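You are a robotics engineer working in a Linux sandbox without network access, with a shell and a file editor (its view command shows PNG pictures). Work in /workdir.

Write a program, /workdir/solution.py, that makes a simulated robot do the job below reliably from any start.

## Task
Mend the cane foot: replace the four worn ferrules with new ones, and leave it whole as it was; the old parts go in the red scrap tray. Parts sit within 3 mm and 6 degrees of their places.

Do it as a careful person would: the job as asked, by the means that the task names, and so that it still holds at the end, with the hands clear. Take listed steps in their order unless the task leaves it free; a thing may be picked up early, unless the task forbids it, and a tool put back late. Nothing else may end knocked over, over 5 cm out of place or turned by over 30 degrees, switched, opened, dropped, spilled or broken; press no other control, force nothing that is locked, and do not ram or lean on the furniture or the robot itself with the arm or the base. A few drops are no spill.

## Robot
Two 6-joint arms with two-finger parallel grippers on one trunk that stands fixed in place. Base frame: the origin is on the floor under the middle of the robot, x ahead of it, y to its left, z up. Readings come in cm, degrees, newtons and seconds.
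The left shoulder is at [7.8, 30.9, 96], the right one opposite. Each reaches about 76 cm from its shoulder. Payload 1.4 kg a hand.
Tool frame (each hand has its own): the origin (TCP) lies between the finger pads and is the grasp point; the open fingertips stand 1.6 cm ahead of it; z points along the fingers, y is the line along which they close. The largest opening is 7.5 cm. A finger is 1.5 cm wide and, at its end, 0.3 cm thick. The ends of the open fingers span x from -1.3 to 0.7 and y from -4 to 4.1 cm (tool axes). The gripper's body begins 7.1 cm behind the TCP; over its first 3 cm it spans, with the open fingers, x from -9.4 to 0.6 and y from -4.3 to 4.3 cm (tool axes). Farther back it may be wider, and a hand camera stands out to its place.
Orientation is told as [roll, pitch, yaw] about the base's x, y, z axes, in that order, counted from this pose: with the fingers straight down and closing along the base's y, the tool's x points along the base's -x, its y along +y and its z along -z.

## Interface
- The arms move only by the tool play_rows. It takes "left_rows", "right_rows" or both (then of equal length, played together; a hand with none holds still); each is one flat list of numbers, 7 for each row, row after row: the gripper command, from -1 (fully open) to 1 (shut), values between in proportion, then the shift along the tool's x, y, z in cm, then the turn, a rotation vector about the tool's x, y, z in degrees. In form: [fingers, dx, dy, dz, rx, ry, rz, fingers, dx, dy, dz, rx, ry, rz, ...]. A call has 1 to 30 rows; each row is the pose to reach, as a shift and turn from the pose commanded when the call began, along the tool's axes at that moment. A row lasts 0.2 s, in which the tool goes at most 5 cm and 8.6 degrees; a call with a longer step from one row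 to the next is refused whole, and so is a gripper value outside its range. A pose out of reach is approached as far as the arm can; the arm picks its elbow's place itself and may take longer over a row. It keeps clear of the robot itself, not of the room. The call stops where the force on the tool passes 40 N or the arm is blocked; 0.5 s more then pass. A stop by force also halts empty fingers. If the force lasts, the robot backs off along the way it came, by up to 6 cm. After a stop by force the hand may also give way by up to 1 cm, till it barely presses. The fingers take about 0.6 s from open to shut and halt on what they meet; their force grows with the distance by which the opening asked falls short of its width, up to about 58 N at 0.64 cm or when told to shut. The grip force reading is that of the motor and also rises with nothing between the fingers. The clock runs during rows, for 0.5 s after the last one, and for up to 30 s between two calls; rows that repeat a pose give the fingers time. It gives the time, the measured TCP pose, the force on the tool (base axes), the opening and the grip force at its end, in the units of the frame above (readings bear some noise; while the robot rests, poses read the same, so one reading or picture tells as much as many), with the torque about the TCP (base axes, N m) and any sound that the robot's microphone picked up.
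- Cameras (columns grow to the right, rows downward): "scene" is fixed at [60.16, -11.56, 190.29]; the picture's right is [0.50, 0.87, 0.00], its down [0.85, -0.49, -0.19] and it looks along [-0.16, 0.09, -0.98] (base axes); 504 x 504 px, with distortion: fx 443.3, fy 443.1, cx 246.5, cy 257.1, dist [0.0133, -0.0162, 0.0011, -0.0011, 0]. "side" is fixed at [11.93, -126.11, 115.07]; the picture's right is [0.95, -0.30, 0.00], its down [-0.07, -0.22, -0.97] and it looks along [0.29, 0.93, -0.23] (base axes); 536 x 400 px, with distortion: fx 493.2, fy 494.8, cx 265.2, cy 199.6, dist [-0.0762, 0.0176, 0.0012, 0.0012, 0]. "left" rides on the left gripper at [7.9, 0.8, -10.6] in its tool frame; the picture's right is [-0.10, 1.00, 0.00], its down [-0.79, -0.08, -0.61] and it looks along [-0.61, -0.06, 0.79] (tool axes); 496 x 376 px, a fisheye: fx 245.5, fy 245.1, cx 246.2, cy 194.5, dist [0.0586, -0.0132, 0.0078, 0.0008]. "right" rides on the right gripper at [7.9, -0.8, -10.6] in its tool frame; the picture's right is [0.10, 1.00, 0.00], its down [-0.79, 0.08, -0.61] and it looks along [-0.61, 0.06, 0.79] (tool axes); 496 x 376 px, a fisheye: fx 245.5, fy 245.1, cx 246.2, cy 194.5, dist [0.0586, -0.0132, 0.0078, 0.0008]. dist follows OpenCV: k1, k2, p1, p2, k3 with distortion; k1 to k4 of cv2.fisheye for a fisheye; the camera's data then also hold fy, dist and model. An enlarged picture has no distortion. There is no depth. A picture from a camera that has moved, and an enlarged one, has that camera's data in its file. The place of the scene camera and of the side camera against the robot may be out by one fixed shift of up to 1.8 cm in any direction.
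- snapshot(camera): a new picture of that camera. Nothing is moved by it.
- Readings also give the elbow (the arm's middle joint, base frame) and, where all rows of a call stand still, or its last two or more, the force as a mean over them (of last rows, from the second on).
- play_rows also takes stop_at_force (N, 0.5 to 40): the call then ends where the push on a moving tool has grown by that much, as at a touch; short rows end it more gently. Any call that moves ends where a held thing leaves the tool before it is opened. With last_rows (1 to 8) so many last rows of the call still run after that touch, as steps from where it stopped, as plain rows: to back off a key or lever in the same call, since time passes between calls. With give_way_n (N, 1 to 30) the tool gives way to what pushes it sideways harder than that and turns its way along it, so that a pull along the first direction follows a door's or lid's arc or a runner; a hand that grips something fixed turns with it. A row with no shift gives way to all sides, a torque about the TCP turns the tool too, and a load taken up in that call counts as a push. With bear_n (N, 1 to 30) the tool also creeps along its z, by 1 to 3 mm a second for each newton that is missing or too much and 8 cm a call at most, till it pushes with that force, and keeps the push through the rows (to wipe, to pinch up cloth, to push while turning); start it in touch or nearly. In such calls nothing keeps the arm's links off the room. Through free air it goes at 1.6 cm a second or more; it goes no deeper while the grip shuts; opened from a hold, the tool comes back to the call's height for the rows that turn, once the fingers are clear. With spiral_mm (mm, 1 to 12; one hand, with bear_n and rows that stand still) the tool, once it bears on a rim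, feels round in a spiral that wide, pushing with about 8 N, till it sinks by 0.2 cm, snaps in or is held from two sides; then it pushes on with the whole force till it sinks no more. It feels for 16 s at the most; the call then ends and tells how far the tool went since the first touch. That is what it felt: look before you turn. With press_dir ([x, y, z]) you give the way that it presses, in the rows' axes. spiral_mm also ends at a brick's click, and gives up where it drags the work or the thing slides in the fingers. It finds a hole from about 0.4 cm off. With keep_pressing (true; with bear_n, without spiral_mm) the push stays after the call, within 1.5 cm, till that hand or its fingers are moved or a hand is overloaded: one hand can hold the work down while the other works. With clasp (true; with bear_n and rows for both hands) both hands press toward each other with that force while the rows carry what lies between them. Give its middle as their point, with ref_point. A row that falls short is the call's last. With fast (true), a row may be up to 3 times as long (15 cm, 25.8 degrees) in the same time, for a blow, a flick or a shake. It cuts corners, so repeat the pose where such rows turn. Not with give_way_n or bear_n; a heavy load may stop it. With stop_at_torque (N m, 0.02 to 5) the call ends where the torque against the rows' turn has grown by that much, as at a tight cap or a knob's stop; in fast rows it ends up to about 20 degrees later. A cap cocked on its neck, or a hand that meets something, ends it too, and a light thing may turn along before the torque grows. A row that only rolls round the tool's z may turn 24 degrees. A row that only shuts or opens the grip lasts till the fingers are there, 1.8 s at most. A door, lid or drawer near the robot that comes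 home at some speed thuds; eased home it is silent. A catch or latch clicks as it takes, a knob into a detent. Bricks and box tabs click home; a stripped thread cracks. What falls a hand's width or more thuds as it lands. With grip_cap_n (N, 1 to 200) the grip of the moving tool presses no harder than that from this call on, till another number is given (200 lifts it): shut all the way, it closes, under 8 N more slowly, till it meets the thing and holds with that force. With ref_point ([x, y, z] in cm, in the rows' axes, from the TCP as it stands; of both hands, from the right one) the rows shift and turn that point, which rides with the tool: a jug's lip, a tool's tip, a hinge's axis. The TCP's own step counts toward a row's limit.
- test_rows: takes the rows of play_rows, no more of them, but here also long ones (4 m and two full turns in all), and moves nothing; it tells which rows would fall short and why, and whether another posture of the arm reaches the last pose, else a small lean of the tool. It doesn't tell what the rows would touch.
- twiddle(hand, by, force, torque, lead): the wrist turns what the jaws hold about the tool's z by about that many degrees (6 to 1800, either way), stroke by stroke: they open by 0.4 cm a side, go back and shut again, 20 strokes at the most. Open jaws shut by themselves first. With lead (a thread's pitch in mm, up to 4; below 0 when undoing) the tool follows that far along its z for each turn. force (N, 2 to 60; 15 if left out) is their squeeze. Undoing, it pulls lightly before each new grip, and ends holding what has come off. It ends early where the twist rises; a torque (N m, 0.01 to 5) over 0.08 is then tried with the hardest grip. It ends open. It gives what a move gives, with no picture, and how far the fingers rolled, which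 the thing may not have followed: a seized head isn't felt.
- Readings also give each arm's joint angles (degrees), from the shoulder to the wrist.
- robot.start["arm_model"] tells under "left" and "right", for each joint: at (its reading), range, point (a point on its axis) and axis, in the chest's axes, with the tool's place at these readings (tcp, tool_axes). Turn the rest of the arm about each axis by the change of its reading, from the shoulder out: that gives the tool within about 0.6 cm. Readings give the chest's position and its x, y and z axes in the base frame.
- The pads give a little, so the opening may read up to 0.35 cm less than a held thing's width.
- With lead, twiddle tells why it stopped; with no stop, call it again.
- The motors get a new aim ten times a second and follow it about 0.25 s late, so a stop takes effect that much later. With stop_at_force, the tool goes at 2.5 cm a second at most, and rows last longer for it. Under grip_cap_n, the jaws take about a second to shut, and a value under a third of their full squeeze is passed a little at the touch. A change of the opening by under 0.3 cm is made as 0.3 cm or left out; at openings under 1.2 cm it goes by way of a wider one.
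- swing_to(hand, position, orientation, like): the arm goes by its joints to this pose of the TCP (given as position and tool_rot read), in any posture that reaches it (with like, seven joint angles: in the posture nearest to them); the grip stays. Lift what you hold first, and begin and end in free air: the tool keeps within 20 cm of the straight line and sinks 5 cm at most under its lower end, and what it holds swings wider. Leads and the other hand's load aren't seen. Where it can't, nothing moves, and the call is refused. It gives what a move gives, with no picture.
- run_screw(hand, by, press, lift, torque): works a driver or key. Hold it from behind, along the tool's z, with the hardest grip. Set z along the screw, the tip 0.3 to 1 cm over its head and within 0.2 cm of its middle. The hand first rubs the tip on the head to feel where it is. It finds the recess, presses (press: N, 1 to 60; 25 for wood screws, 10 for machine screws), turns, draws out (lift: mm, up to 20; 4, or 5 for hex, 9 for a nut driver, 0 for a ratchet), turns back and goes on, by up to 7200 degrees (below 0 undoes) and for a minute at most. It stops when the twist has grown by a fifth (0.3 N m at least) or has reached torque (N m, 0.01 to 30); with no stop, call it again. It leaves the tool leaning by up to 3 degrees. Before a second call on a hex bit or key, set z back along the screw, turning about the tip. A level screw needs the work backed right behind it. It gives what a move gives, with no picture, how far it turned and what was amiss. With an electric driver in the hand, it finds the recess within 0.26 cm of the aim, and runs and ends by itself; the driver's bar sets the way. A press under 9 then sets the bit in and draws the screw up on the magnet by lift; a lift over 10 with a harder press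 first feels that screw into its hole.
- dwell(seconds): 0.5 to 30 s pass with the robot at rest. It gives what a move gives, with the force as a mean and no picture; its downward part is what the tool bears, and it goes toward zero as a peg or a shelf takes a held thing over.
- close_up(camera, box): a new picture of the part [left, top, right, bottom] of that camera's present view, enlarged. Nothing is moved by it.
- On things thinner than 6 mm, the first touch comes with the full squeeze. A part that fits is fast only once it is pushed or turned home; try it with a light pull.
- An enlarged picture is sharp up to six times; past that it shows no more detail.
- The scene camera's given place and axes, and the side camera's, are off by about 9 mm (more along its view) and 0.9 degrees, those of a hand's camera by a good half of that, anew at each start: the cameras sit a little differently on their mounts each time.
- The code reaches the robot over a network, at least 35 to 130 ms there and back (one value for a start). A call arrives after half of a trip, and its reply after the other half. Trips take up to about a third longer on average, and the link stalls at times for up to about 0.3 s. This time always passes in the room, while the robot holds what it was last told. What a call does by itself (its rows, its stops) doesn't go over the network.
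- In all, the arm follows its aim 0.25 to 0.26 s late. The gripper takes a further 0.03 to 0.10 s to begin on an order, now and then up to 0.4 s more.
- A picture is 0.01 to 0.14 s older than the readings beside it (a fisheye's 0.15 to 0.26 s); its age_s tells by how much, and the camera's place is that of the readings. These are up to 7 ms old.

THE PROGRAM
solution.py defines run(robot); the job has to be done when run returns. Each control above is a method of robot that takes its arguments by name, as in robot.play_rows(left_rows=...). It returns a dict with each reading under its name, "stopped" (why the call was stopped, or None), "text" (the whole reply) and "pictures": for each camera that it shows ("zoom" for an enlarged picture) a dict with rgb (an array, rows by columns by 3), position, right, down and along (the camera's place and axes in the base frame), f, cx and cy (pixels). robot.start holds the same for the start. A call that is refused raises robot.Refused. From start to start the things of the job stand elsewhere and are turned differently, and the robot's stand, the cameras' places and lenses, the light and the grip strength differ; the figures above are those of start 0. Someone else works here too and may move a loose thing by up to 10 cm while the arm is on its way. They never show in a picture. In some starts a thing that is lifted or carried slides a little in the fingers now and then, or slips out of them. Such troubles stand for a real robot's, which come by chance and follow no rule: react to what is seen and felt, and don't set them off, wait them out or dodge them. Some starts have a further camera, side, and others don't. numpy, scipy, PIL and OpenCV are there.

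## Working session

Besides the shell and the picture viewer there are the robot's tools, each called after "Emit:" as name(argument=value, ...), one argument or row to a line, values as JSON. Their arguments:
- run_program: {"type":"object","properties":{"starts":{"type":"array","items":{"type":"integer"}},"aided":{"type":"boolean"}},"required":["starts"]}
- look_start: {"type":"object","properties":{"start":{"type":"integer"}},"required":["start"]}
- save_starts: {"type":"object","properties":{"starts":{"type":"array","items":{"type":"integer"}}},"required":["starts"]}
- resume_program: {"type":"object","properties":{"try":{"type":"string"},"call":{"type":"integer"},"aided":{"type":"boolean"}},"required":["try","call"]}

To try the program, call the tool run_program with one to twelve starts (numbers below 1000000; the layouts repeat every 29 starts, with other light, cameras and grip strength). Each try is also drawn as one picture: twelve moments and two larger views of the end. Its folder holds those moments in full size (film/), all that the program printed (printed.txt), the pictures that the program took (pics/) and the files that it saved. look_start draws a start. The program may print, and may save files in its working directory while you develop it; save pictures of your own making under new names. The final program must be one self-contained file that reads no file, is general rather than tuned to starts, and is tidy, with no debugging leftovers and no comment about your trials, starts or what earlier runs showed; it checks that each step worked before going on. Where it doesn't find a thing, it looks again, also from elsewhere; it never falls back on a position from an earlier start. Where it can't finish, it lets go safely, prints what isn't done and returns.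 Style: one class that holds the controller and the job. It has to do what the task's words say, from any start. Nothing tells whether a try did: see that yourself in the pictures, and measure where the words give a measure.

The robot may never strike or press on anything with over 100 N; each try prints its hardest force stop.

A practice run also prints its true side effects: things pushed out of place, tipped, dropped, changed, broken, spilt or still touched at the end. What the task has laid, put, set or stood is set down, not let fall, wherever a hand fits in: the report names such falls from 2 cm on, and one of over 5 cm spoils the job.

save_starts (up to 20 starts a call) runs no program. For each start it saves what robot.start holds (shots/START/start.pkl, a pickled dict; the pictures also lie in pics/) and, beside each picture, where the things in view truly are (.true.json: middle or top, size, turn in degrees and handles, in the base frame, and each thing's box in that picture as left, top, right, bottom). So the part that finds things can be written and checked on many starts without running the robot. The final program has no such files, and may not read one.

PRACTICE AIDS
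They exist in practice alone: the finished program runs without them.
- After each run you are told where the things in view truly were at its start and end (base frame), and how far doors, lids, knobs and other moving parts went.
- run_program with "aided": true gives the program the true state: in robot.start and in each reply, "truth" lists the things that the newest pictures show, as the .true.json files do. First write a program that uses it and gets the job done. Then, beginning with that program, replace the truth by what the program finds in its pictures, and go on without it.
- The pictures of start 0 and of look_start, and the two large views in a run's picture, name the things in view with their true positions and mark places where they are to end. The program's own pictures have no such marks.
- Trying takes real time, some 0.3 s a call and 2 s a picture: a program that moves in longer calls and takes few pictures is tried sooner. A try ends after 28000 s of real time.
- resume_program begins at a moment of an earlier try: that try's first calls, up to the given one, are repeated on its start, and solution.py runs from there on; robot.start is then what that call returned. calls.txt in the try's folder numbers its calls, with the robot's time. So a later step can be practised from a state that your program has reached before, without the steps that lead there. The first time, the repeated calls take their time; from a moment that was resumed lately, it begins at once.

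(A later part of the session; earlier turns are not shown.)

```bash
cd /workdir; sed -n 1,440p src/e_job.py
```

```text
from d_plan import *


# ---------------------------------------------------------------- what the hand cameras see

# A finger's outline (x, distance out from the pad, z): along the curved edge, over the tip, up the back.
FINGER_EDGE = np.array([(-4.43, 0, -3.8), (-3.04, 0, -1.7), (-1.64, 0, 0.4), (-0.51, 0, 1.6), (0.55, 0, 1.49),
                        (0.55, 0.27, 1.48), (0.7, 0.43, -0.5), (0.7, 0.92, -2.2), (0.7, 1.64, -3.8)])
FINGER_ROOT = np.array([(0.7, 3.7, -7), (0.7, 0, -7), (-9, 0, -5.7)])
FERRULE_OUTLINE = solid_outline(FERRULE)
ROD_OUTLINE = joined_outline(solid_outline(ROD, 90, floor=-3.0), solid_outline(([(0.72, 0.0)],), 50))


def fit_loose(view, pos, spread, shade):
    """A ferrule at rest near pos. An outline hardly tells a tilt, so lying flat or standing is preferred to leaning."""
    flat = frame_along(ferrule_axis(rad(np.arange(0, 360, 20)), LYING))
    leaning = frame_along(ferrule_axis(*grid(rad(np.arange(0, 360, 30)), rad([60, 105]))))
    kinds = ((flat, [2, 2, 8], 0.05), (frame_along(np.array([UP, -UP])), [2, 2, 0.01], 0.05), (leaning, [6, 6, 8], 0))
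    fits = [(fit_outline(view, FERRULE_OUTLINE, pos, rots, spread, rad(lean), shade), bonus) for rots, lean, bonus in kinds]
    return max(fits, key=lambda pair: pair[0].rank + pair[1])[0]


def fit_seated(view, pos, spread, shade):
    """A ferrule on a leg."""
    return fit_outline(view, FERRULE_OUTLINE, pos, [np.eye(3)], spread, rad([2.5, 2.5, 0.01]), shade)


def fit_rod(view, top, spread):
    """The top of a bare leg. The gap between two legs has a like outline, but not one colour all the way down."""
    def patchiness(pos, rot):
        across = np.outer(np.linspace(-0.6, 0.6, 7), unit(np.cross(pos - view.pos, rot[:, 2])))
        pixels = project(view, pos + across - np.linspace(0.9, 2.8, 8)[:, None, None] * rot[:, 2])
        pixels = pixels[np.all(in_picture(view, pixels) & (sample(view.hidden, pixels) < 0.5), axis=1)]
        return 2 * max(sample(tones(view.rgb), pixels).std(axis=0).mean() - 0.08, 0) if len(pixels) > 2 else 0

    return fit_outline(view, ROD_OUTLINE, top, [np.eye(3)], spread, rad([2.5, 2.5, 0.01]), "other",
                       tries=8 if spread > 0.5 else 3, flaw=patchiness)


def fit_held(view, hold, width):
    """A new ferrule in the fingers. It may have slid or swung, and is squeezed oval unless it is at a leg's top."""
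    pos, rot = view.tool
    oval = np.diag([1, np.interp(width, [2.75, 2.94, 3.08], [0.91, 0.94, 1.0]), 1])
    best = None
    for slide, pivot in ((0, 0), (1.2, 0), (0, -20), (0, 20), (0, -40), (0, 40)):
        swing = turn([0, rad(pivot), 0])
        place = pos + rot @ (PINCH + swing @ (hold.pos - PINCH)) - slide * UP
        fit = fit_outline(view, FERRULE_OUTLINE, place, [rot @ oval @ frame_along(swing @ hold.axis)],
                          [0.35, 0.2, 0.35], rad([1, 5, 1]), "black", frame=rot)
        if best is None or fit.score > best.score + 0.05:
            best = fit
        if best.score > 0.72:
            break
    return best


def calibrate_lens(picture, pos, rot, opening):
    """The hand camera's pose in the tool frame: as given, and as the fingers in its picture show it to be."""
    lens = view_of(picture)
    lens.pos, lens.rot = (lens.pos - pos) @ rot, rot.T @ lens.rot
    given = lens.pos, lens.rot
    finger = FINGER_EDGE + [0, opening / 2, 0]
    fit = fit_outline(lens, line_outline([finger, finger[::-1] * [1, -1, 1]]), np.zeros(3), [np.eye(3)],
                      0.4, rad(0.5), "black")
    if fit.score > 0.35:
        lens.pos, lens.rot = (lens.pos - fit.pos) @ fit.rot, fit.rot.T @ lens.rot
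    return given, lens


def cover_hull(view, corners):
    """Marks a convex thing as hiding what lies behind it."""
    edges = np.linspace(corners[:, None], corners[None], 6).reshape(-1, 3)
    cv2.fillConvexPoly(view.hidden, cv2.convexHull(np.clip(project(view, edges), -9999, 9999).astype(np.int32)), 1.0)


def arm_shadow(view, arm, joints):
    """The pixels of a fixed camera that an arm would cover."""
    centres, radii = arm_balls(arm, joints, arm.opening, arm.hold)
    sizes = view.f[0] * (radii + 1) / np.maximum((centres - view.pos) @ view.rot[:, 2], 5)
    covered = np.zeros_like(view.hidden)
    for (u, v), size in zip(np.clip(project(view, centres), -9999, 9999), sizes):
        cv2.circle(covered, (int(u), int(v)), int(size), 1.0, -1)
    return covered


def nearby(pos, things, reach):
    """How many of the things lie within reach of a place, as seen from above."""
    return sum(np.linalg.norm((thing.pos - pos)[:2]) < reach for thing in things)


def mouth_offset(ferrule, rod):
    """How far a ferrule's mouth is above a leg's top, and how far beside it."""
    offset = ferrule.pos - 2 * ferrule.axis - rod.pos
    gap = offset @ rod.axis
    return gap, np.linalg.norm(offset - gap * rod.axis)


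class CaneMender:
    """Leads both arms and does the job with them. A step that goes wrong raises RuntimeError and is taken anew."""

    def __init__(self, robot):
        self.robot = robot
        self.reading = robot.start
        self.told = ""                      # the whole reply to the last move, with what was heard
        self.chest = np.array(robot.start["chest position"], float)
        self.arms = [self.wake(hand) for hand in HANDS]
        self.views = {name: view_of(picture) for name, picture in robot.start["pictures"].items()}
        self.scene_shift = np.zeros(3)      # how far the scene camera is from its given place
        self.table = self.chest[2] - 22     # a usual working height, until the cane foot is measured
        self.tabletop, self.paper = table_regions(self.views["scene"], self.table)
        self.fitter = self.helper = self.cane = self.tray = self.board = None
        self.legs, self.loose = [], []      # loose: the ferrules on the table or in the tray
        self.missed = []                    # where a hand has reached for a ferrule in vain, and how it was turned
        self.scrapped = 0
        self.survey_due = self.recovery_due = False

    def wake(self, hand):
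        arm = arm_geometry(self.robot.start, hand)
        pos, rot = read_pose(self.robot.start, hand)
        arm.name, arm.opening, arm.hold, arm.parked = hand, FULL_OPENING, None, False
        arm.aim = arm.joints = inverse(arm, pos, rot)[0]
        arm.sag, arm.way, arm.friction = np.zeros(6), np.zeros(6), FRICTION.copy()
        arm.mount, arm.lens = calibrate_lens(self.robot.start["pictures"][hand], pos, rot, self.width(arm))
        return arm

    # ------------------------------------------------------------ moving

    def pose(self, arm):
        return read_pose(self.reading, arm.name)

    def width(self, arm):
        return self.reading[arm.name + "_gripper_width"]

    def send(self, arm, aims, **options):
        """Plays one row for each commanded posture. Tells why they were stopped, if they were."""
        fingers = float(np.clip(1 - 2 * arm.opening / FULL_OPENING, -1, 1))
        for first in range(0, len(aims), 30):
            here, frame = forward(arm, arm.aim)
            pos, rot = forward(arm, aims[first:first + 30])
            rows = np.c_[np.full(len(pos), fingers), (pos - here) @ frame, np.degrees(turn_vector(frame.T @ rot))]
            self.reading = self.robot.play_rows(**{arm.name + "_rows": rows.ravel().tolist()}, **options)
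            arm.joints, arm.aim = inverse(arm, *self.pose(arm))[0], aims[first:first + 30][-1]
            self.told, stopped = self.reading["text"], self.reading["stopped"]
            if stopped:
                self.stay(arm)
                return stopped
        return None

    def stay(self, arm):
        """Commands the pose that the arm has now. Rows count from the command, so after a stop it is set anew."""
        arm.aim, arm.way = arm.joints + arm.sag, np.zeros(6)
        pos, rot = forward(arm, arm.aim)
        angles = Rotation.from_matrix(rot @ FINGERS_DOWN).as_euler("xyz", degrees=True)
        with suppress(self.robot.Refused):
            self.reading = self.robot.swing_to(hand=arm.name, position=pos.tolist(), orientation=angles.tolist(),
                                               like=list(self.reading[arm.name + "_joint angles"]))
            arm.joints = inverse(arm, *self.pose(arm))[0]
            self.told += self.reading["text"]

    def follow(self, arm, stretches, pace=1.0, touch=False, **options):
        """Leads the arm through stretches of postures, commanding ahead of them by what the joints will trail.

        Where no touch is expected, the trailing is learnt from where the arm comes to rest, and a stop is an error."""
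        before, aims = arm.joints, [arm.aim]
        for stretch in stretches:
            path = [aims[-1]]
            for joints in stretch:
                if joints is not before:
                    arm.way = np.clip(arm.way + (joints - before) / rad(0.1), -1, 1)
                path.append(joints + arm.sag + arm.friction * arm.way)
                before = joints
            aims += list(paced(arm, np.array(path), pace))
        arm.parked = False
        stopped = self.send(arm, np.array(aims[1:] + aims[-1:]), **options)
        if touch:
            return
        if stopped:
            raise RuntimeError(f"the {arm.name} arm was {stopped}")
        if np.linalg.norm(self.pose(arm)[0] - forward(arm, before)[0]) > 3:
            self.stay(arm)
            raise RuntimeError(f"something holds the {arm.name} arm back")
        miss = np.clip(before - arm.joints, -rad(1.5), rad(1.5))
        arm.sag = np.clip(arm.sag + 0.45 * miss, -rad(4), rad(4))
        arm.friction = np.clip(arm.friction + 0.15 * miss * arm.way, 0.3 * FRICTION, 3 * FRICTION)

    def move(self, arm, pos, rot=None, **how):
        """Takes the tool straight to a pose nearby."""
        here, frame = self.pose(arm)
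        parts = np.linspace(0, 1, 7)[1:, None]
        rots = turn(parts * turn_vector((frame if rot is None else rot) @ frame.T)) @ frame
        self.follow(arm, [inverse(arm, here + parts * (pos - here), rots)[0]], **how)

    def lift(self, arm, height=HOVER):
        pos, _ = self.pose(arm)
        self.move(arm, pos + height * UP, pace=0.6)

    def grip(self, arm, opening, force=200):
        arm.opening = opening
        self.send(arm, np.array([arm.aim] * 2), grip_cap_n=force)

    def bear(self, arm, joints, *forces, **how):
        """From a posture at which the tool is held fast, pulls up with each force in turn (below zero: pushes)."""
        self.follow(arm, [[joints + strain(arm, joints, force * UP)] for force in forces], touch=True, **how)

    def tugs(self, arm, joints, way):
        """Pulls up (way 1) or pushes down (way -1) on what the hand has seized, harder after each yield.

        Soft joints must be commanded far past the posture for a high force. In plain rows the robot allows that
        only for a moment, so the last tugs are made under its own force control."""
        for force in (28, 36):
            self.bear(arm, joints, way * force, way * force, 16 if way > 0 else -3)
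            yield
        for force in (28, 40):
            direction = way * UP @ forward(arm, arm.aim)[1]
            self.bear(arm, joints, *[way * force] * 5, bear_n=30, press_dir=direction.tolist())
            self.stay(arm)
            yield

    def travel(self, arm, goal):
        """Takes the arm to a posture, round whatever is in the way."""
        other = self.arms[arm is self.arms[0]]
        room = self.room()
        centres, radii = (part[-24::2] for part in arm_balls(other, other.joints, other.opening))
        room.blocks += [block(centre, [0, 0, 0], rounding=radius + 3) for centre, radius in zip(centres, radii)]
        stretches = route(room, arm, goal)
        if stretches is None:
            raise RuntimeError(f"no free way for the {arm.name} arm")
        self.follow(arm, [stretch[1:] for stretch in stretches])

    def hover(self, arm, pos, rot, height=HOVER):
        """Brings the tool over a pose, with the other arm out of the way."""
        for other in self.arms:
            if other is not arm and not other.parked:
                self.park(other)
        self.travel(arm, inverse(arm, pos + height * UP, rot)[0])

    def sink_to(self, arm, pos, rot):
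        """Comes to a pose from above, every joint always from the same side, so that it then sinks straight on."""
        goal, above = inverse(arm, np.array([pos, pos + UP]), np.array([rot, rot]))[0]
        side = np.where(np.abs(above - goal) > rad(0.1), np.sign(above - goal), 1)
        back = goal + side * np.maximum(np.abs(above - goal), rad(0.6))
        self.follow(arm, [[back], [goal]], pace=0.3)

    def park(self, arm, wanted=None):
        """Draws an arm in, where it hides the least of the wanted places from the scene camera."""
        view = self.views["scene"]
        pixels = project(view, np.dstack([PLAN_XY, np.full(PLAN_XY.shape[:2], self.table)])[::6, ::6])
        wanted = self.work_area() if wanted is None else wanted
        outward = np.sign(arm.base[1] - self.chest[1])
        postures = [np.r_[outward * rad(bearing), TUCKED] for bearing in (30, 45, 15, 0, -20, -40)]
        costs = [np.sum(sample(arm_shadow(view, arm, joints), pixels) * wanted[::6, ::6]) + 3 * k
                 for k, joints in enumerate(postures)]
        goal = postures[int(np.argmin(costs))]
        if np.abs(goal - arm.joints).max() > rad(5):
            self.travel(arm, goal)
        arm.parked = True

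    # ------------------------------------------------------------ looking

    def look(self, camera, point=None, radius=None):
        """A view in the base frame; with a point, an enlarged one of the ball around it."""
        arm = next((arm for arm in self.arms if arm.name == camera), None)
        if point is None:
            view = view_of(self.robot.snapshot(camera=camera)["pictures"][camera])
        else:
            wide = self.views[camera] if arm is None else arm.lens
            if arm is not None:
                pos, rot = self.pose(arm)
                point = (point - pos) @ rot
            size = np.array(wide.rgb.shape[1::-1])
            half = np.clip(wide.f[0] * radius / np.linalg.norm(point - wide.pos), size[0] / 12, size.min() / 2 - 1)
            middle = np.clip(project(wide, point), half, size - half)
            box = [int(edge) for edge in np.r_[middle - half, middle + half]]
            view = view_of(self.robot.close_up(camera=camera, box=box)["pictures"]["zoom"])
        view.camera = camera
        if arm is None:
            view.pos = view.pos + self.scene_shift
            for each in self.arms:
                view.hidden = np.maximum(view.hidden, arm_shadow(view, each, each.joints))
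            if point is None:
                self.views[camera] = view
            return view
        rot = view.rot @ arm.mount[1].T
        pos = view.pos - rot @ arm.mount[0]
        view.pos, view.rot, view.tool = pos + rot @ arm.lens.pos, rot @ arm.lens.rot, (pos, rot)
        finger = np.vstack([FINGER_EDGE, FINGER_ROOT]) + [0, self.width(arm) / 2, 0]
        for corners in (finger, finger * [1, -1, 1], np.c_[tuple(grid([-9.4, 0.7], [-6, 6], [-7, -10]))]):
            cover_hull(view, pos + corners @ rot.T)
        return view

    def work_area(self):
        near = np.min([np.linalg.norm(PLAN_XY - arm.base[:2], axis=2) for arm in self.arms], axis=0) < 72
        return (near & (self.paper < 0)) * np.where(self.tabletop > 0, 1.0, 0.3 * (self.tabletop > -25))

    def scene_views(self):
        """Pictures of the scene camera, the arms each time uncovering what they hid before."""
        wanted = self.work_area()
        for _ in range(3):
            for arm in self.arms:
                self.park(arm, wanted)
            view = self.look("scene")
            yield view
            wanted = wanted * np.where(plan_of(view, self.table, view.hidden) > 0.5, 5, 0.2)

    def hand_views(self):
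        """Pictures of the hand cameras from above the table."""
        for arm in self.arms:
            for bearing in rad([-40, 0, 40]):
                pos, rot = arm.base + 36 * heading(bearing) + (self.table + 26) * UP, tool_rotation(bearing, 0.1)
                if plan_value(self.tabletop, pos[None])[0] > -15:
                    self.hover(arm, pos, rot, 0)
                    yield self.look(arm.name)

    def find_cane(self):
        for view in self.scene_views():
            tops, _ = guess_cane(view, self.table + FOOT_HEIGHT)
            zoom = self.look("scene", tops.mean(axis=0), 14)
            fits = [fit_outline(zoom, FERRULE_OUTLINE, top - 2 * UP, [np.eye(3)], [0.4, 0.4, 0.3], 0.005, "grey", tries=2)
                    for top in tops]
            good = np.array([fit.score for fit in fits]) > 0.4
            if good.sum() >= 3:
                break
        else:
            raise RuntimeError("the cane foot is not to be seen")
        seen = on_level(zoom, project(zoom, [fit.pos + 1.5 * UP for fit in fits]), tops[0, 2] - 0.5)[good] @ [1, 1j, 0]
        stretch, middle = np.polyfit(LEG_PLACES[good] @ [1, 1j, 0], seen, 1)
        middle = zoom.pos + ([middle.real, middle.imag, tops[0, 2] - 0.5] - zoom.pos) / abs(stretch)
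        self.table = middle[2] + 0.5 - FOOT_HEIGHT
        self.cane = Record(pos=np.r_[middle[:2], self.table], rot=turn(np.angle(stretch) * UP))
        self.fitter, self.helper = sorted(self.arms, key=lambda arm: np.linalg.norm(arm.base - self.cane.pos))
        self.legs = [Record(pos=self.cane.pos + self.cane.rot @ place + (FOOT_HEIGHT - 2) * UP, state="worn")
                     for place in LEG_PLACES]
        self.legs.sort(key=lambda leg: np.linalg.norm(leg.pos - self.fitter.base))
        self.tabletop, self.paper = table_regions(view, self.table)

    def register(self):
        """Finds how far the scene camera is off, by looking at a ferrule from close by."""
        leg = self.legs[0]
        pos, rot, _ = self.leg_grasp(leg)
        expected = leg.pos
        for height, spread in ((9.0, 1.8), (HOVER, 0.8)):
            self.hover(self.fitter, pos + expected - leg.pos, rot, height)
            seen = fit_seated(self.look(self.fitter.name, expected, 2.8 + 2 * spread), expected, spread, "grey")
            if seen.score < 0.4:
                raise RuntimeError("the hand camera doesn't see the ferrule that the scene camera shows")
            expected = seen.pos
        shift = expected - leg.pos
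        self.scene_shift, self.table = self.scene_shift + shift, self.table + shift[2]
        for thing in (self.cane, self.views["scene"], *self.legs):
            thing.pos = thing.pos + shift
        for leg in self.legs:
            leg.seat = leg.pos              # where the hand camera sees the middle of a seated ferrule
        self.map_table(self.views["scene"])

    def map_table(self, view):
        self.tabletop, self.paper = table_regions(view, self.table)
        board = find_board(view, self.table)
        if self.board is None or board.score > 0.8 * self.board.score:
            self.board = board
        tray = find_tray(view, self.table, self.tabletop > -15)
        if tray.share > 0.5:
            for ferrule in filter(self.in_tray, self.loose):
                ferrule.pos = ferrule.pos + tray.pos - self.tray.pos
            self.tray = tray

    def in_tray(self, ferrule):
        return self.tray is not None and bool(depth_in_tray(self.tray, ferrule.pos) > 0.5)

    def survey(self):
        """Finds the tray and all ferrules that are not on a leg or in a hand."""
        found = []
        for k, view in enumerate(chain(self.scene_views(), self.hand_views())):
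            if k == 0 or (self.tray is None and view.camera == "scene"):
                self.map_table(view)
            self.add_ferrules(view, found, first=k == 0)
            if self.tray is not None and not self.lacking(found):
                break
        if self.tray is None:
            raise RuntimeError("the scrap tray is not to be seen")
        hidden = [old for old in self.loose if old.worn and self.in_tray(old) and not nearby(old.pos, found, 2.8)]
        self.loose, self.survey_due = found + hidden[:max(self.scrapped - sum(map(self.in_tray, found)), 0)], False

    def lacking(self, loose):
        """The kinds (worn or not) of which a ferrule is neither among these nor on a leg, in a hand or in the tray."""
        things = [ferrule for ferrule in loose if self.misses(ferrule) < 2] + [arm.hold for arm in self.arms if arm.hold]
        new = sum(not thing.worn for thing in things) + sum(leg.state in ("loose", "done") for leg in self.legs)
        worn = sum(thing.worn for thing in things) + sum(leg.state == "worn" for leg in self.legs)
        worn += max(self.scrapped - sum(thing.worn and self.in_tray(thing) for thing in loose), 0)
        return [kind for kind, count in ((False, new), (True, worn)) if count < 4]

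    def misses(self, ferrule):
        return nearby(ferrule.pos, self.missed, 2.2)

    def add_ferrules(self, view, found, first):
        """Takes a closer look at each spot that may be a loose ferrule. Later views only add what is lacking."""
        spots = rubber_spots(plan_of(view, self.table + 1.5)) * np.sqrt(self.work_area())
        spots *= plan_of(view, self.table + 1.5, view.hidden) < 0.5
        zoom, apart = None, 2.2 if view.camera == "scene" else 5.0
        for x, y, strength in peaks(spots, 24, 2.5):
            spot = np.array([x, y, self.table + 1.5])
            if strength < (0.16 if self.lacking(found) else 0.35 if first else np.inf):
                break
            if self.on_cane(view, spot) or nearby(spot, found, apart):
                continue
            if zoom is None or not in_picture(zoom, project(zoom, spot + 3.5 * heading(np.arange(6)))).all():
                zoom = self.look(view.camera, spot, 9)
            fit = fit_loose(zoom, spot, [0.5, 0.5, 0.4], "grey")
            pos, worn = self.at_rest(zoom, fit), looks_worn(zoom, fit)
            if fit.score > 0.72 and not nearby(pos, found, apart) and (first or worn in self.lacking(found)):
                found.append(Record(pos=pos, axis=fit.axis, worn=worn))

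    def on_cane(self, view, spot):
        """Whether what shows at this spot is a part of the cane foot or its clamp."""
        ray = np.linspace(spot, spot + (view.pos - spot) * FOOT_HEIGHT / (view.pos - spot)[2], 12)
        return any(distance_to(part, ray).min() < 0 for part in self.cane_blocks())

    def at_rest(self, view, ferrule):
        """The place on a ferrule's line of sight at which it rests on the table or the peg board."""
        ends = ferrule.pos + np.outer([-1.6, 1.6], ferrule.axis)
        inside = np.abs((ends - self.board.pos) @ turn(self.board.yaw * UP))[:, :2].max(axis=1) < BOARD_HALF - 0.4
        height = self.table + resting_height(ferrule.axis) + BOARD_HEIGHT * inside.all()
        return on_level(view, project(view, ferrule.pos), height)

    # ------------------------------------------------------------ what is in the way

    def cane_blocks(self, without=()):
        blocks = [block(self.cane.pos + 2 * UP, [6.2, 6.2, 2.2], self.cane.rot)]
        for leg in self.legs:
            bend = np.r_[leg.pos[:2], self.table + 5.6]
            blocks.append(bar(self.cane.pos + 4.6 * UP, bend, 1.0))
            if not any(leg is other for other in without):
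                blocks.append(bar(bend + 2 * UP, leg.pos + UP, 1.7))
        return blocks

    def room(self, without=()):
        """Everything that a hand has to keep clear of, but for the things it is after."""
        blocks = [block(self.chest + [3, 0, -7], [11, 38, 3]), bar(self.chest - 60 * UP, self.chest + 70 * UP, 8)]
        if self.cane:
            blocks += self.cane_blocks(without)
        if self.tray:
```

```bash
cd /workdir; sed -n 440,870p src/e_job.py
```

```text
        if self.tray:
            rot = turn(self.tray.yaw * UP)
            for side in ([1, 0], [-1, 0], [0, 1], [0, -1]):
                middle = self.tray.pos + rot @ np.r_[side * TRAY_HALF, TRAY_HEIGHT / 2]
                blocks.append(block(middle, np.r_[np.abs(side[::-1]) * TRAY_HALF, TRAY_HEIGHT / 2], rot))
        if self.board:
            rot = turn(self.board.yaw * UP)
            blocks.append(block(self.board.pos, [BOARD_HALF, BOARD_HALF, BOARD_HEIGHT], rot, soft=True))
            blocks += [block(self.board.pos + rot @ peg, [0, 0, 2.1], rounding=0.8, soft=True) for peg in PEG_PLACES]
        blocks += [bar(other.pos - 0.8 * other.axis, other.pos + other.axis, 1.6, soft=True)
                   for other in self.loose if not any(other is thing for thing in without)]
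        return Record(table=self.table, tabletop=self.tabletop, paper=self.paper, blocks=blocks)

    # ------------------------------------------------------------ taking the worn ferrules off

    def leg_grasp(self, leg):
        """The tool's pose and hold for a ferrule on a leg: nearly upright, where the arm is stiffest along the leg."""
        slopes = rad(np.arange(0, 46, 3))
        holds = [hold_across(slope, HEAD, pinch=np.array([-0.4, 0, -0.1])) for slope in slopes]
        costs, pos, rot = best_poses(self.room([leg]), self.fitter, holds, leg.pos[None], UP[None], rises=(0, 3, 6))
        best = int(np.argmin(costs[:, 0] + 12 * (slopes - rad(12)) ** 2))
        if not np.isfinite(costs[best, 0]):
            raise RuntimeError("a leg is out of reach")
        return pos[best, 0], rot[best, 0], holds[best]

    def take_hold(self, arm, hold, seen, rot, force):
        """Goes down round a ferrule that the hand camera has just seen, and shuts the fingers on it."""
        pos = seen.pos - rot @ hold.pos
        arm.opening = hold.width + 1.6
        for _ in range(3):
            self.sink_to(arm, pos + 3 * UP, rot)
            if np.linalg.norm(self.pose(arm)[0] - pos - 3 * UP) < 0.3:
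                break
        self.move(arm, pos, rot, pace=0.25, touch=True)
        self.grip(arm, 0, force)
        if self.width(arm) > hold.width + 0.1:
            self.grip(arm, 0, force)
        if not 1.9 < self.width(arm) < hold.width + 0.3:
            raise RuntimeError(f"the {arm.name} hand shut on {self.width(arm):.1f} cm, which is no ferrule")

    def seize(self, leg):
        """Takes a firm hold of the ferrule on a leg. A leg that turns out to have none is noted as bare."""
        arm = self.fitter
        pos, rot, hold = self.leg_grasp(leg)
        arm.opening, hold.worn, hold.offered = FULL_OPENING, leg.state == "worn", False
        self.hover(arm, pos, rot)
        view = self.look(arm.name, leg.seat, 4.4)
        seen = fit_seated(view, leg.seat, 0.8, "grey" if hold.worn else "black")
        if seen.score < 0.5:
            if fit_rod(view, leg.seat + ROD_TOP * UP, 0.8).score > max(seen.score, 0.45):
                leg.state = "bare"
            raise RuntimeError("no ferrule is to be seen on a leg")
        if hold.worn:
            leg.seat = seen.pos
        self.take_hold(arm, hold, seen, turn_between(UP, seen.axis) @ rot, FIRM_GRIP)
        return hold

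    def pull_off(self, leg, hold):
        """Pulls the seized ferrule off its leg."""
        arm = self.fitter
        (start, rot), joints = self.pose(arm), arm.joints
        for _ in self.tugs(arm, joints, 1):
            if self.pose(arm)[0][2] - start[2] > 2:
                break
        else:
            self.bear(arm, joints, 0)
            raise RuntimeError("a ferrule doesn't come off its leg")
        self.move(arm, start + max(6, self.pose(arm)[0][2] - start[2]) * UP, rot, touch=True)
        self.check_hold(arm)
        arm.hold, leg.state = hold, "bare"

    def scrap(self, arm):
        """Sets the worn ferrule in the hand down on a free part of the tray's floor."""
        floor = np.c_[tuple(grid(np.linspace(-6.5, 6.5, 8), np.linspace(-4, 4, 5), [0.4]))]
        pose = self.resting_pose(arm, self.tray.pos + floor @ turn(self.tray.yaw * UP).T)
        if pose is None:
            self.lay_down(arm, self.legs[0])
            return
        self.hover(arm, *pose, 6)
        if not arm.hold.offered and tray_has_moved(self.look("scene"), self.tray):
            arm.hold.offered = True
            self.survey()
            return
        self.set_down(arm, *pose)
        self.scrapped += 1

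    def resting_pose(self, arm, spots):
        """The best tool pose for setting the ferrule in the hand down on one of the spots, whichever way up."""
        spot, way, tilt = grid(np.arange(len(spots)), rad(np.arange(-180, 180, 15)), rad(np.arange(0, 61, 10)))
        here, frame = self.pose(arm)
        rot = tool_rotation(way, tilt)
        for drop in (0.0, 0.7, 1.4):
            places = spots[spot] + np.outer(drop + resting_height(rot @ arm.hold.axis), UP)
            pos = places - rot @ arm.hold.pos
            costs = pose_costs(self.room(), arm, pos, rot, arm.hold.width + 1.0, rises=(0, 3, 6))
            costs += np.linalg.norm(rot - frame, axis=(1, 2)) + 0.02 * np.linalg.norm(pos - here, axis=1)
            for other in self.loose:
                costs += 2 * np.maximum(5 - np.linalg.norm(places - other.pos, axis=1), 0) ** 2
            if np.isfinite(costs.min()):
                return pos[np.argmin(costs)], rot[np.argmin(costs)]
        return None

    def set_down(self, arm, pos, rot):
        hold = arm.hold
        self.move(arm, pos - 0.2 * UP, rot, pace=0.5, touch=True)
        self.check_hold(arm)
        self.grip(arm, hold.width + 1.0)
        arm.hold = None
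        self.loose.append(Record(pos=pos + rot @ hold.pos, axis=rot @ hold.axis, worn=hold.worn))
        self.lift(arm, 6)

    def check_hold(self, arm):
        if self.width(arm) < 1.5:
            raise RuntimeError(f"a ferrule has slipped out of the {arm.name} hand")

    # ------------------------------------------------------------ bringing the new ferrules

    def fitting_poses(self, leg, holds):
        """For each hold: the cost and the tool's pose for putting a ferrule on a leg with both in side view."""
        room = self.room([leg])
        for other in self.legs:
            if other is not leg:
                in_line = leg.pos + 14 * unit(leg.pos - other.pos)
                room.blocks.append(bar(in_line - 3 * UP, in_line + 6 * UP, 1.0, soft=True))
        costs, pos, rot = best_poses(room, self.fitter, holds, leg.pos[None], UP[None], rises=(0, 3, 5.5))
        tilts = np.arcsin(-rot[:, 0, 2, 0])
        usable = np.array([abs(hold.axis[1]) < 0.3 and place_held(hold)[0] > 0.2 for hold in holds]) & (tilts > rad(38))
        return np.where(usable, costs[:, 0] + 2 * np.maximum(tilts - rad(50), 0), np.inf), pos[:, 0], rot[:, 0]

    def way_stations(self, origin, leg, ferrule=None):
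        """Free places to lay a ferrule down, each with an axis and the cost of its way from origin to the leg."""
        room = self.room([ferrule])
        spots = np.dstack([PLAN_XY, np.full(PLAN_XY.shape[:2], self.table + 1.4)])
        space = np.min([distance_to(obstacle, spots) for obstacle in room.blocks] + [self.tabletop, -self.paper], axis=0)
        reaches = [np.linalg.norm(PLAN_XY - arm.base[:2], axis=2) for arm in (self.fitter, self.helper)]
        bother = (0.1 * np.maximum(8 - space, 0) ** 2 + 0.02 * np.linalg.norm(spots - leg.pos, axis=2)
                  + 0.01 * np.maximum(np.min(reaches, axis=0) - 44, 0) ** 2 + 0.1 * np.maximum(12 - self.tabletop, 0))
        usable = (space > 4) & (reaches[0] < 58)
        spots = np.vstack([peaks(np.where(usable & some, -bother, -9), 8, 5) for some in (reaches[1] < 56, reaches[1] >= 56)])
        spots = spots[spots[:, 2] > -8]
        if not len(spots):
            raise RuntimeError("no room to lay a ferrule down")
        spot, way = grid(np.arange(len(spots)), rad(np.arange(0, 360, 20)))
        axes, holds = ferrule_axis(way, LYING), NECK_HOLDS[::2]
        places = np.c_[spots[spot, :2], self.table + resting_height(axes)]
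        handling = np.array([best_poses(room, arm, holds, places, axes, rises=(0, HOVER))[0]
                             for arm in (self.fitter, self.helper)])
        onward = np.min(handling[0] + self.fitting_poses(leg, holds)[0][:, None], axis=0, initial=30) - spots[spot, 2]
        for _ in range(2):
            relayed = handling + RELAY + np.min(handling + onward, axis=2, keepdims=True)
            onward = np.minimum(onward, relayed.min(axis=(0, 1)) - spots[spot, 2])
        to_cane = np.linalg.norm((np.linspace(origin, places, 12) - self.cane.pos)[..., :2], axis=2).min(axis=0)
        onward += 0.02 * np.linalg.norm(places - origin, axis=1) + 2 * (to_cane < 11)
        # A ferrule that can't be laid flat is let go tilted, and sinks onto its side.
        best = np.argsort(onward.reshape(len(spots), -1))[:, :3] + np.flatnonzero(way == 0)[:, None]
        tilted, tilt = grid(best.ravel(), rad([100, 115]))
        station, tilt = np.r_[np.arange(len(spot)), tilted], np.r_[np.full(len(spot), LYING), tilt]
        axes = ferrule_axis(way[station], tilt)
        return np.c_[places[station, :2], self.table + resting_height(axes)], axes, onward[station] + 10 * (tilt - LYING)

    def plan_pick(self, ferrule, leg):
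        """The arm, hold and tool rotation for a loose ferrule that make the rest of its way the easiest."""
        room, options, stations = self.room([ferrule]), [], None
        for arm in (self.fitter, self.helper):
            costs, _, rot = best_poses(room, arm, HOLDS, ferrule.pos[None], ferrule.axis[None])
            costs = costs[:, 0] + [hold.cost for hold in HOLDS]
            for miss in self.missed:
                costs += 3 * nearby(ferrule.pos, [miss], 2.2) * (np.linalg.norm(rot[:, 0] - miss.rot, axis=(1, 2)) < 0.6)
            possible = np.flatnonzero(costs < costs.min() + 6)
            if not len(possible):
                continue
            holds = [HOLDS[k] for k in possible]
            if ferrule.worn:
                onward = np.full(len(holds), 0.0 if arm is self.fitter else 9.0)
            else:
                stations = stations or self.way_stations(ferrule.pos, leg, ferrule)
                onward = best_poses(room, arm, holds, *stations[:2], rises=(0, HOVER))[0]
                onward = RELAY + np.min(onward + stations[2], axis=1)
                if arm is self.fitter:
                    onward = np.minimum(onward, self.fitting_poses(leg, holds)[0])
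            options += [(costs[k] + rest, arm, HOLDS[k], rot[k, 0]) for k, rest in zip(possible, onward)]
        if not any(np.isfinite(option[0]) for option in options):
            raise RuntimeError("no way to pick up a ferrule")
        return min(options, key=lambda option: option[0])[1:]

    def sight_loose(self, arm, ferrule):
        """A loose ferrule's pose as the hand camera sees it; if it isn't at its place, it is looked for around there."""
        for spread, clear in ((1.0, 0.45), (2.5, 0.65)):
            view = self.look(arm.name, ferrule.pos, 3 + 2.5 * spread)
            seen = fit_loose(view, ferrule.pos, [spread, spread, 0.7], "grey" if ferrule.worn else "black")
            if seen.score > clear:
                return seen
        raise RuntimeError("a ferrule is not where it was seen")

    def fetch(self, ferrule, leg):
        """Picks a loose ferrule up. If it lies otherwise than thought, the grasp is planned anew."""
        miss = Record(pos=ferrule.pos, rot=np.zeros((3, 3)))
        self.missed.append(miss)            # until the ferrule is in the hand
        for _ in range(3):
            arm, hold, rot = self.plan_pick(ferrule, leg)
            arm.opening = FULL_OPENING
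            self.hover(arm, ferrule.pos - rot @ hold.pos, rot)
            seen = self.sight_loose(arm, ferrule)
            if np.linalg.norm(seen.pos - ferrule.pos) < 2.5 and angle_between(seen.axis, ferrule.axis) < rad(14):
                break
            ground = np.clip(seen.pos[2] - resting_height(seen.axis), self.table, self.table + BOARD_HEIGHT)
            ferrule.axis, ferrule.pos = seen.axis, np.r_[seen.pos[:2], ground + resting_height(seen.axis)]
        else:
            miss.rot = rot
            raise RuntimeError("the hand camera can't tell how a ferrule lies")
        miss.pos, miss.rot = ferrule.pos, rot
        self.take_hold(arm, hold, seen, turn_between(ferrule.axis, seen.axis) @ rot, LIGHT_GRIP)
        self.missed.pop()
        arm.hold = Record(**vars(hold), worn=ferrule.worn, offered=False)
        self.loose = [other for other in self.loose if other is not ferrule]
        self.lift(arm)
        self.check_hold(arm)

    def lay_down(self, arm, leg):
        """Lays the ferrule in the hand on the table, if possible so that it can next be taken for the leg."""
        places, axes, onward = self.way_stations(self.pose(arm)[0], leg)
        costs, pos, rot = best_poses(self.room(), arm, [arm.hold], places, axes)
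        best = int(np.argmin(costs[0] + onward))
        pose = pos[0, best], rot[0, best]
        if not np.isfinite(costs[0, best]):
            pose = self.resting_pose(arm, np.unique(places * [1, 1, 0], axis=0) + self.table * UP)
        if pose is None:
            raise RuntimeError("no way to lay a ferrule down")
        self.hover(arm, *pose, 3)
        self.set_down(arm, *pose)
        self.survey_due |= bool(abs(self.loose[-1].axis[2] - np.cos(LYING)) > 0.1)

    # ------------------------------------------------------------ putting the new ferrules on

    def sight_held(self, leg_top, spread):
        """A view of the ferrule in the fitter's hand and of the leg's top, and that ferrule's pose. Updates the hold."""
        arm, hold = self.fitter, self.fitter.hold
        self.check_hold(arm)
        pos, rot = self.pose(arm)
        ends = np.array([pos + rot @ hold.pos + 1.5 * UP, leg_top - 2.2 * UP])
        view = self.look(arm.name, ends.mean(axis=0), np.linalg.norm(ends[0] - ends[1]) / 2 + spread)
        held = fit_held(view, hold, self.width(arm))
        if held.score < 0.5:
            raise RuntimeError("the ferrule in the hand is not to be seen")
        pos, rot = view.tool
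        hold.pos, hold.axis = (held.pos - pos) @ rot, held.axis @ rot
        cover_hull(view, held.pos + np.vstack([r * heading(np.arange(12) * np.pi / 6) + s * UP
                                               for r, s in ((1.3, -2.05), (1.7, 2))]) @ held.rot.T)
        return view, held

    def put_on(self, leg, pos, rot):
        """Lines the ferrule's mouth up with the leg by sight, slides it on and lets go."""
        arm = self.fitter
        arm.hold.offered = True
        top, axes, spread = leg.seat + ROD_TOP * UP, [UP], 0.8
        self.hover(arm, pos + leg.seat - leg.pos, rot, ROD_TOP + 5.3)
        leg.state = "loose"                 # should the ferrule get away from here on, it may end on the leg
        for attempt in range(16):
            view, held = self.sight_held(top, spread)
            rod = fit_rod(view, top, spread)
            if rod.score < 0.5:
                if spread > 0.5:
                    raise RuntimeError("the bare leg is not to be seen")
                self.lift(arm, 2)
                spread = 0.8
                continue
            axes.append(rod.axis)
            top, rod.axis, spread = rod.pos, unit(np.median(axes, axis=0)), 0.25
            gap, aside = mouth_offset(held, rod)
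            if 0 < gap < 1.1 and aside < 0.15 + 0.01 * attempt and angle_between(held.axis, rod.axis) < rad(5):
                if self.slide_on(held, rod):
                    break
                self.move(arm, self.pose(arm)[0] + 2 * UP, pace=0.4, touch=True)
                continue
            if gap < 0.1:
                self.move(arm, self.pose(arm)[0] + (1.0 - gap) * UP, touch=True)
            askew = angle_between(rot @ arm.hold.axis, rod.axis)
            rot = turn_between(rot @ arm.hold.axis, rod.axis) @ rot
            along, off = place_held(arm.hold)
            if rot[2, 2] > -np.cos(rad(78)) or along > 2.5 or off > 0.9:
                raise RuntimeError("a ferrule has shifted in the fingers")
            height = 2.6 + min(7 * max(askew - rad(3), 0), 2)
            self.sink_to(arm, top + height * rod.axis - rot @ arm.hold.pos, rot)
        else:
            raise RuntimeError("a ferrule doesn't go onto its leg")
        self.grip(arm, 5.0)
        arm.hold = None
        self.lift(arm, 4)

    def slide_on(self, held, rod):
        """Lowers the ferrule's mouth onto the leg and works it down in small circles. Tells whether it went on."""
        arm, quarters = self.fitter, np.arange(9)
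        pos, rot = self.pose(arm)
        ahead = unit(rot[:, 2] * [1, 1, 0])
        circles = -0.15 * ahead - 0.35 * turn(np.outer(quarters * np.pi / 2, -UP)) @ ahead
        way = np.vstack([circles - np.outer(0.2 + 0.15 * quarters, UP), -0.1 * ahead - 1.5 * UP])
        start = pos - (mouth_offset(held, rod)[0] + 0.3) * UP
        self.move(arm, start, rot, pace=0.2, touch=True)
        for _ in range(3):
            self.follow(arm, [[inverse(arm, place, rot)[0]] for place in start + way], pace=0.4, touch=True)
            held = self.sight_held(rod.pos, 0.25)[1]
            gap, aside = mouth_offset(held, rod)
            if gap < -0.9 and aside < 0.5:
                return True
            if gap > -0.15 or aside > 0.4:
                break
            pos, rot = self.pose(arm)
            start = pos + (2 + place_held(arm.hold)[0]) * (rod.axis - held.axis)
        return False

    def press_home(self, leg):
        """Takes the ferrule anew from above and pushes it home. If no snap is heard, tries it with a light pull."""
        arm, hold = self.fitter, self.seize(leg)
        self.bear(arm, arm.joints, -8, pace=0.3)
        joints = arm.joints
        if not any("heard: snap" in self.told for _ in self.tugs(arm, joints, -1)):
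            self.bear(arm, joints + arm.sag, 10, 10, pace=0.3)
            pos, rot = self.pose(arm)
            if (pos + rot @ hold.pos - leg.seat)[2] > 1.3:
                self.pull_off(leg, hold)
                raise RuntimeError("a new ferrule doesn't hold on its leg")
            self.bear(arm, joints, -3, pace=0.3)
        self.grip(arm, 5.0)
        leg.state = "done"
        self.lift(arm)

    # ------------------------------------------------------------ the job

    def step(self):
        """Does the next thing that is due. Tells whether there was one."""
        def leg_that_is(state):
            return next((leg for leg in self.legs if leg.state == state), None)

        def effort(ferrule):
            return np.linalg.norm(ferrule.pos - self.cane.pos) + 50 * self.misses(ferrule)

        holder = next((arm for arm in self.arms if arm.hold), None)
        strays = [each for each in self.loose if each.worn and not self.in_tray(each) and self.misses(each) < 3]
        spares = [each for each in self.loose if not each.worn]
        leg = leg_that_is("bare")
        if self.recovery_due:
            self.recover()
        elif self.board is None:
            self.find_cane()
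            self.register()
        elif holder and holder.hold.worn:
            self.scrap(holder)
            self.survey_due |= not leg_that_is("worn")
        elif holder:
            self.deliver(holder, leg)
        elif self.survey_due or self.tray is None:
            self.survey()
        elif leg_that_is("worn"):
            self.pull_off(leg_that_is("worn"), self.seize(leg_that_is("worn")))
        elif strays:
            self.fetch(min(strays, key=effort), None)
        elif leg_that_is("loose"):
            self.press_home(leg_that_is("loose"))
            self.survey_due = not (leg and spares)
        elif leg and spares:
            self.fetch(min(spares, key=effort), leg)
        else:
            return False
        return True

    def deliver(self, arm, leg):
        """Puts the new ferrule in the hand on the leg, or else lays it down where it can be taken better."""
        leg = leg or self.legs[0]
        cost, pos, rot = (part[0] for part in self.fitting_poses(leg, [arm.hold]))
        if arm is self.fitter and leg.state == "bare" and np.isfinite(cost) and not arm.hold.offered:
            self.put_on(leg, pos, rot)
        else:
            self.lay_down(arm, leg)

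    def recover(self):
        """After a step has gone wrong: frees the hands that hold nothing loose, and has the table looked over."""
        self.recovery_due, self.survey_due = False, bool(self.board)
        for arm in self.arms:
            if arm.hold:
                self.send(arm, np.array([arm.aim] * 8))
                arm.hold = arm.hold if self.width(arm) > 1.5 else None
            if not arm.hold and arm.opening < 3:
                self.grip(arm, 5.0)
            pos, _ = self.pose(arm)
            if pos[2] < self.table + FOOT_HEIGHT + 4 and not arm.parked:
                self.move(arm, pos + 4 * UP, touch=True)

    def withdraw(self):
        """Sets down whatever is still held and draws both arms in."""
        for arm in self.arms:
            if arm.hold:
                self.lay_down(arm, self.legs[0])
        for arm in self.arms:
            self.park(arm)

    def attempt(self, action):
        """What the action returns, or None if it goes wrong."""
        try:
            return action()
        except (RuntimeError, self.robot.Refused) as mishap:
            print("Trouble:", mishap)
            self.recovery_due = True
            return None

    def run(self):
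        mishaps = 0
        for _ in range(120):
            busy = self.attempt(self.step)
            mishaps += busy is None
            if busy is False or mishaps > 14:
                break
        if self.recovery_due:
            self.attempt(self.recover)
        self.attempt(self.withdraw)
        fitted = sum(leg.state == "done" for leg in self.legs)
        if fitted < 4 or self.scrapped < 4:
            print(f"Not done: {4 - fitted} new ferrules are not fitted, {max(4 - self.scrapped, 0)} worn ones not scrapped.")
        else:
            print("Done: four new ferrules are fitted, and the worn ones are in the scrap tray.")


def run(robot):
    CaneMender(robot).run()
```

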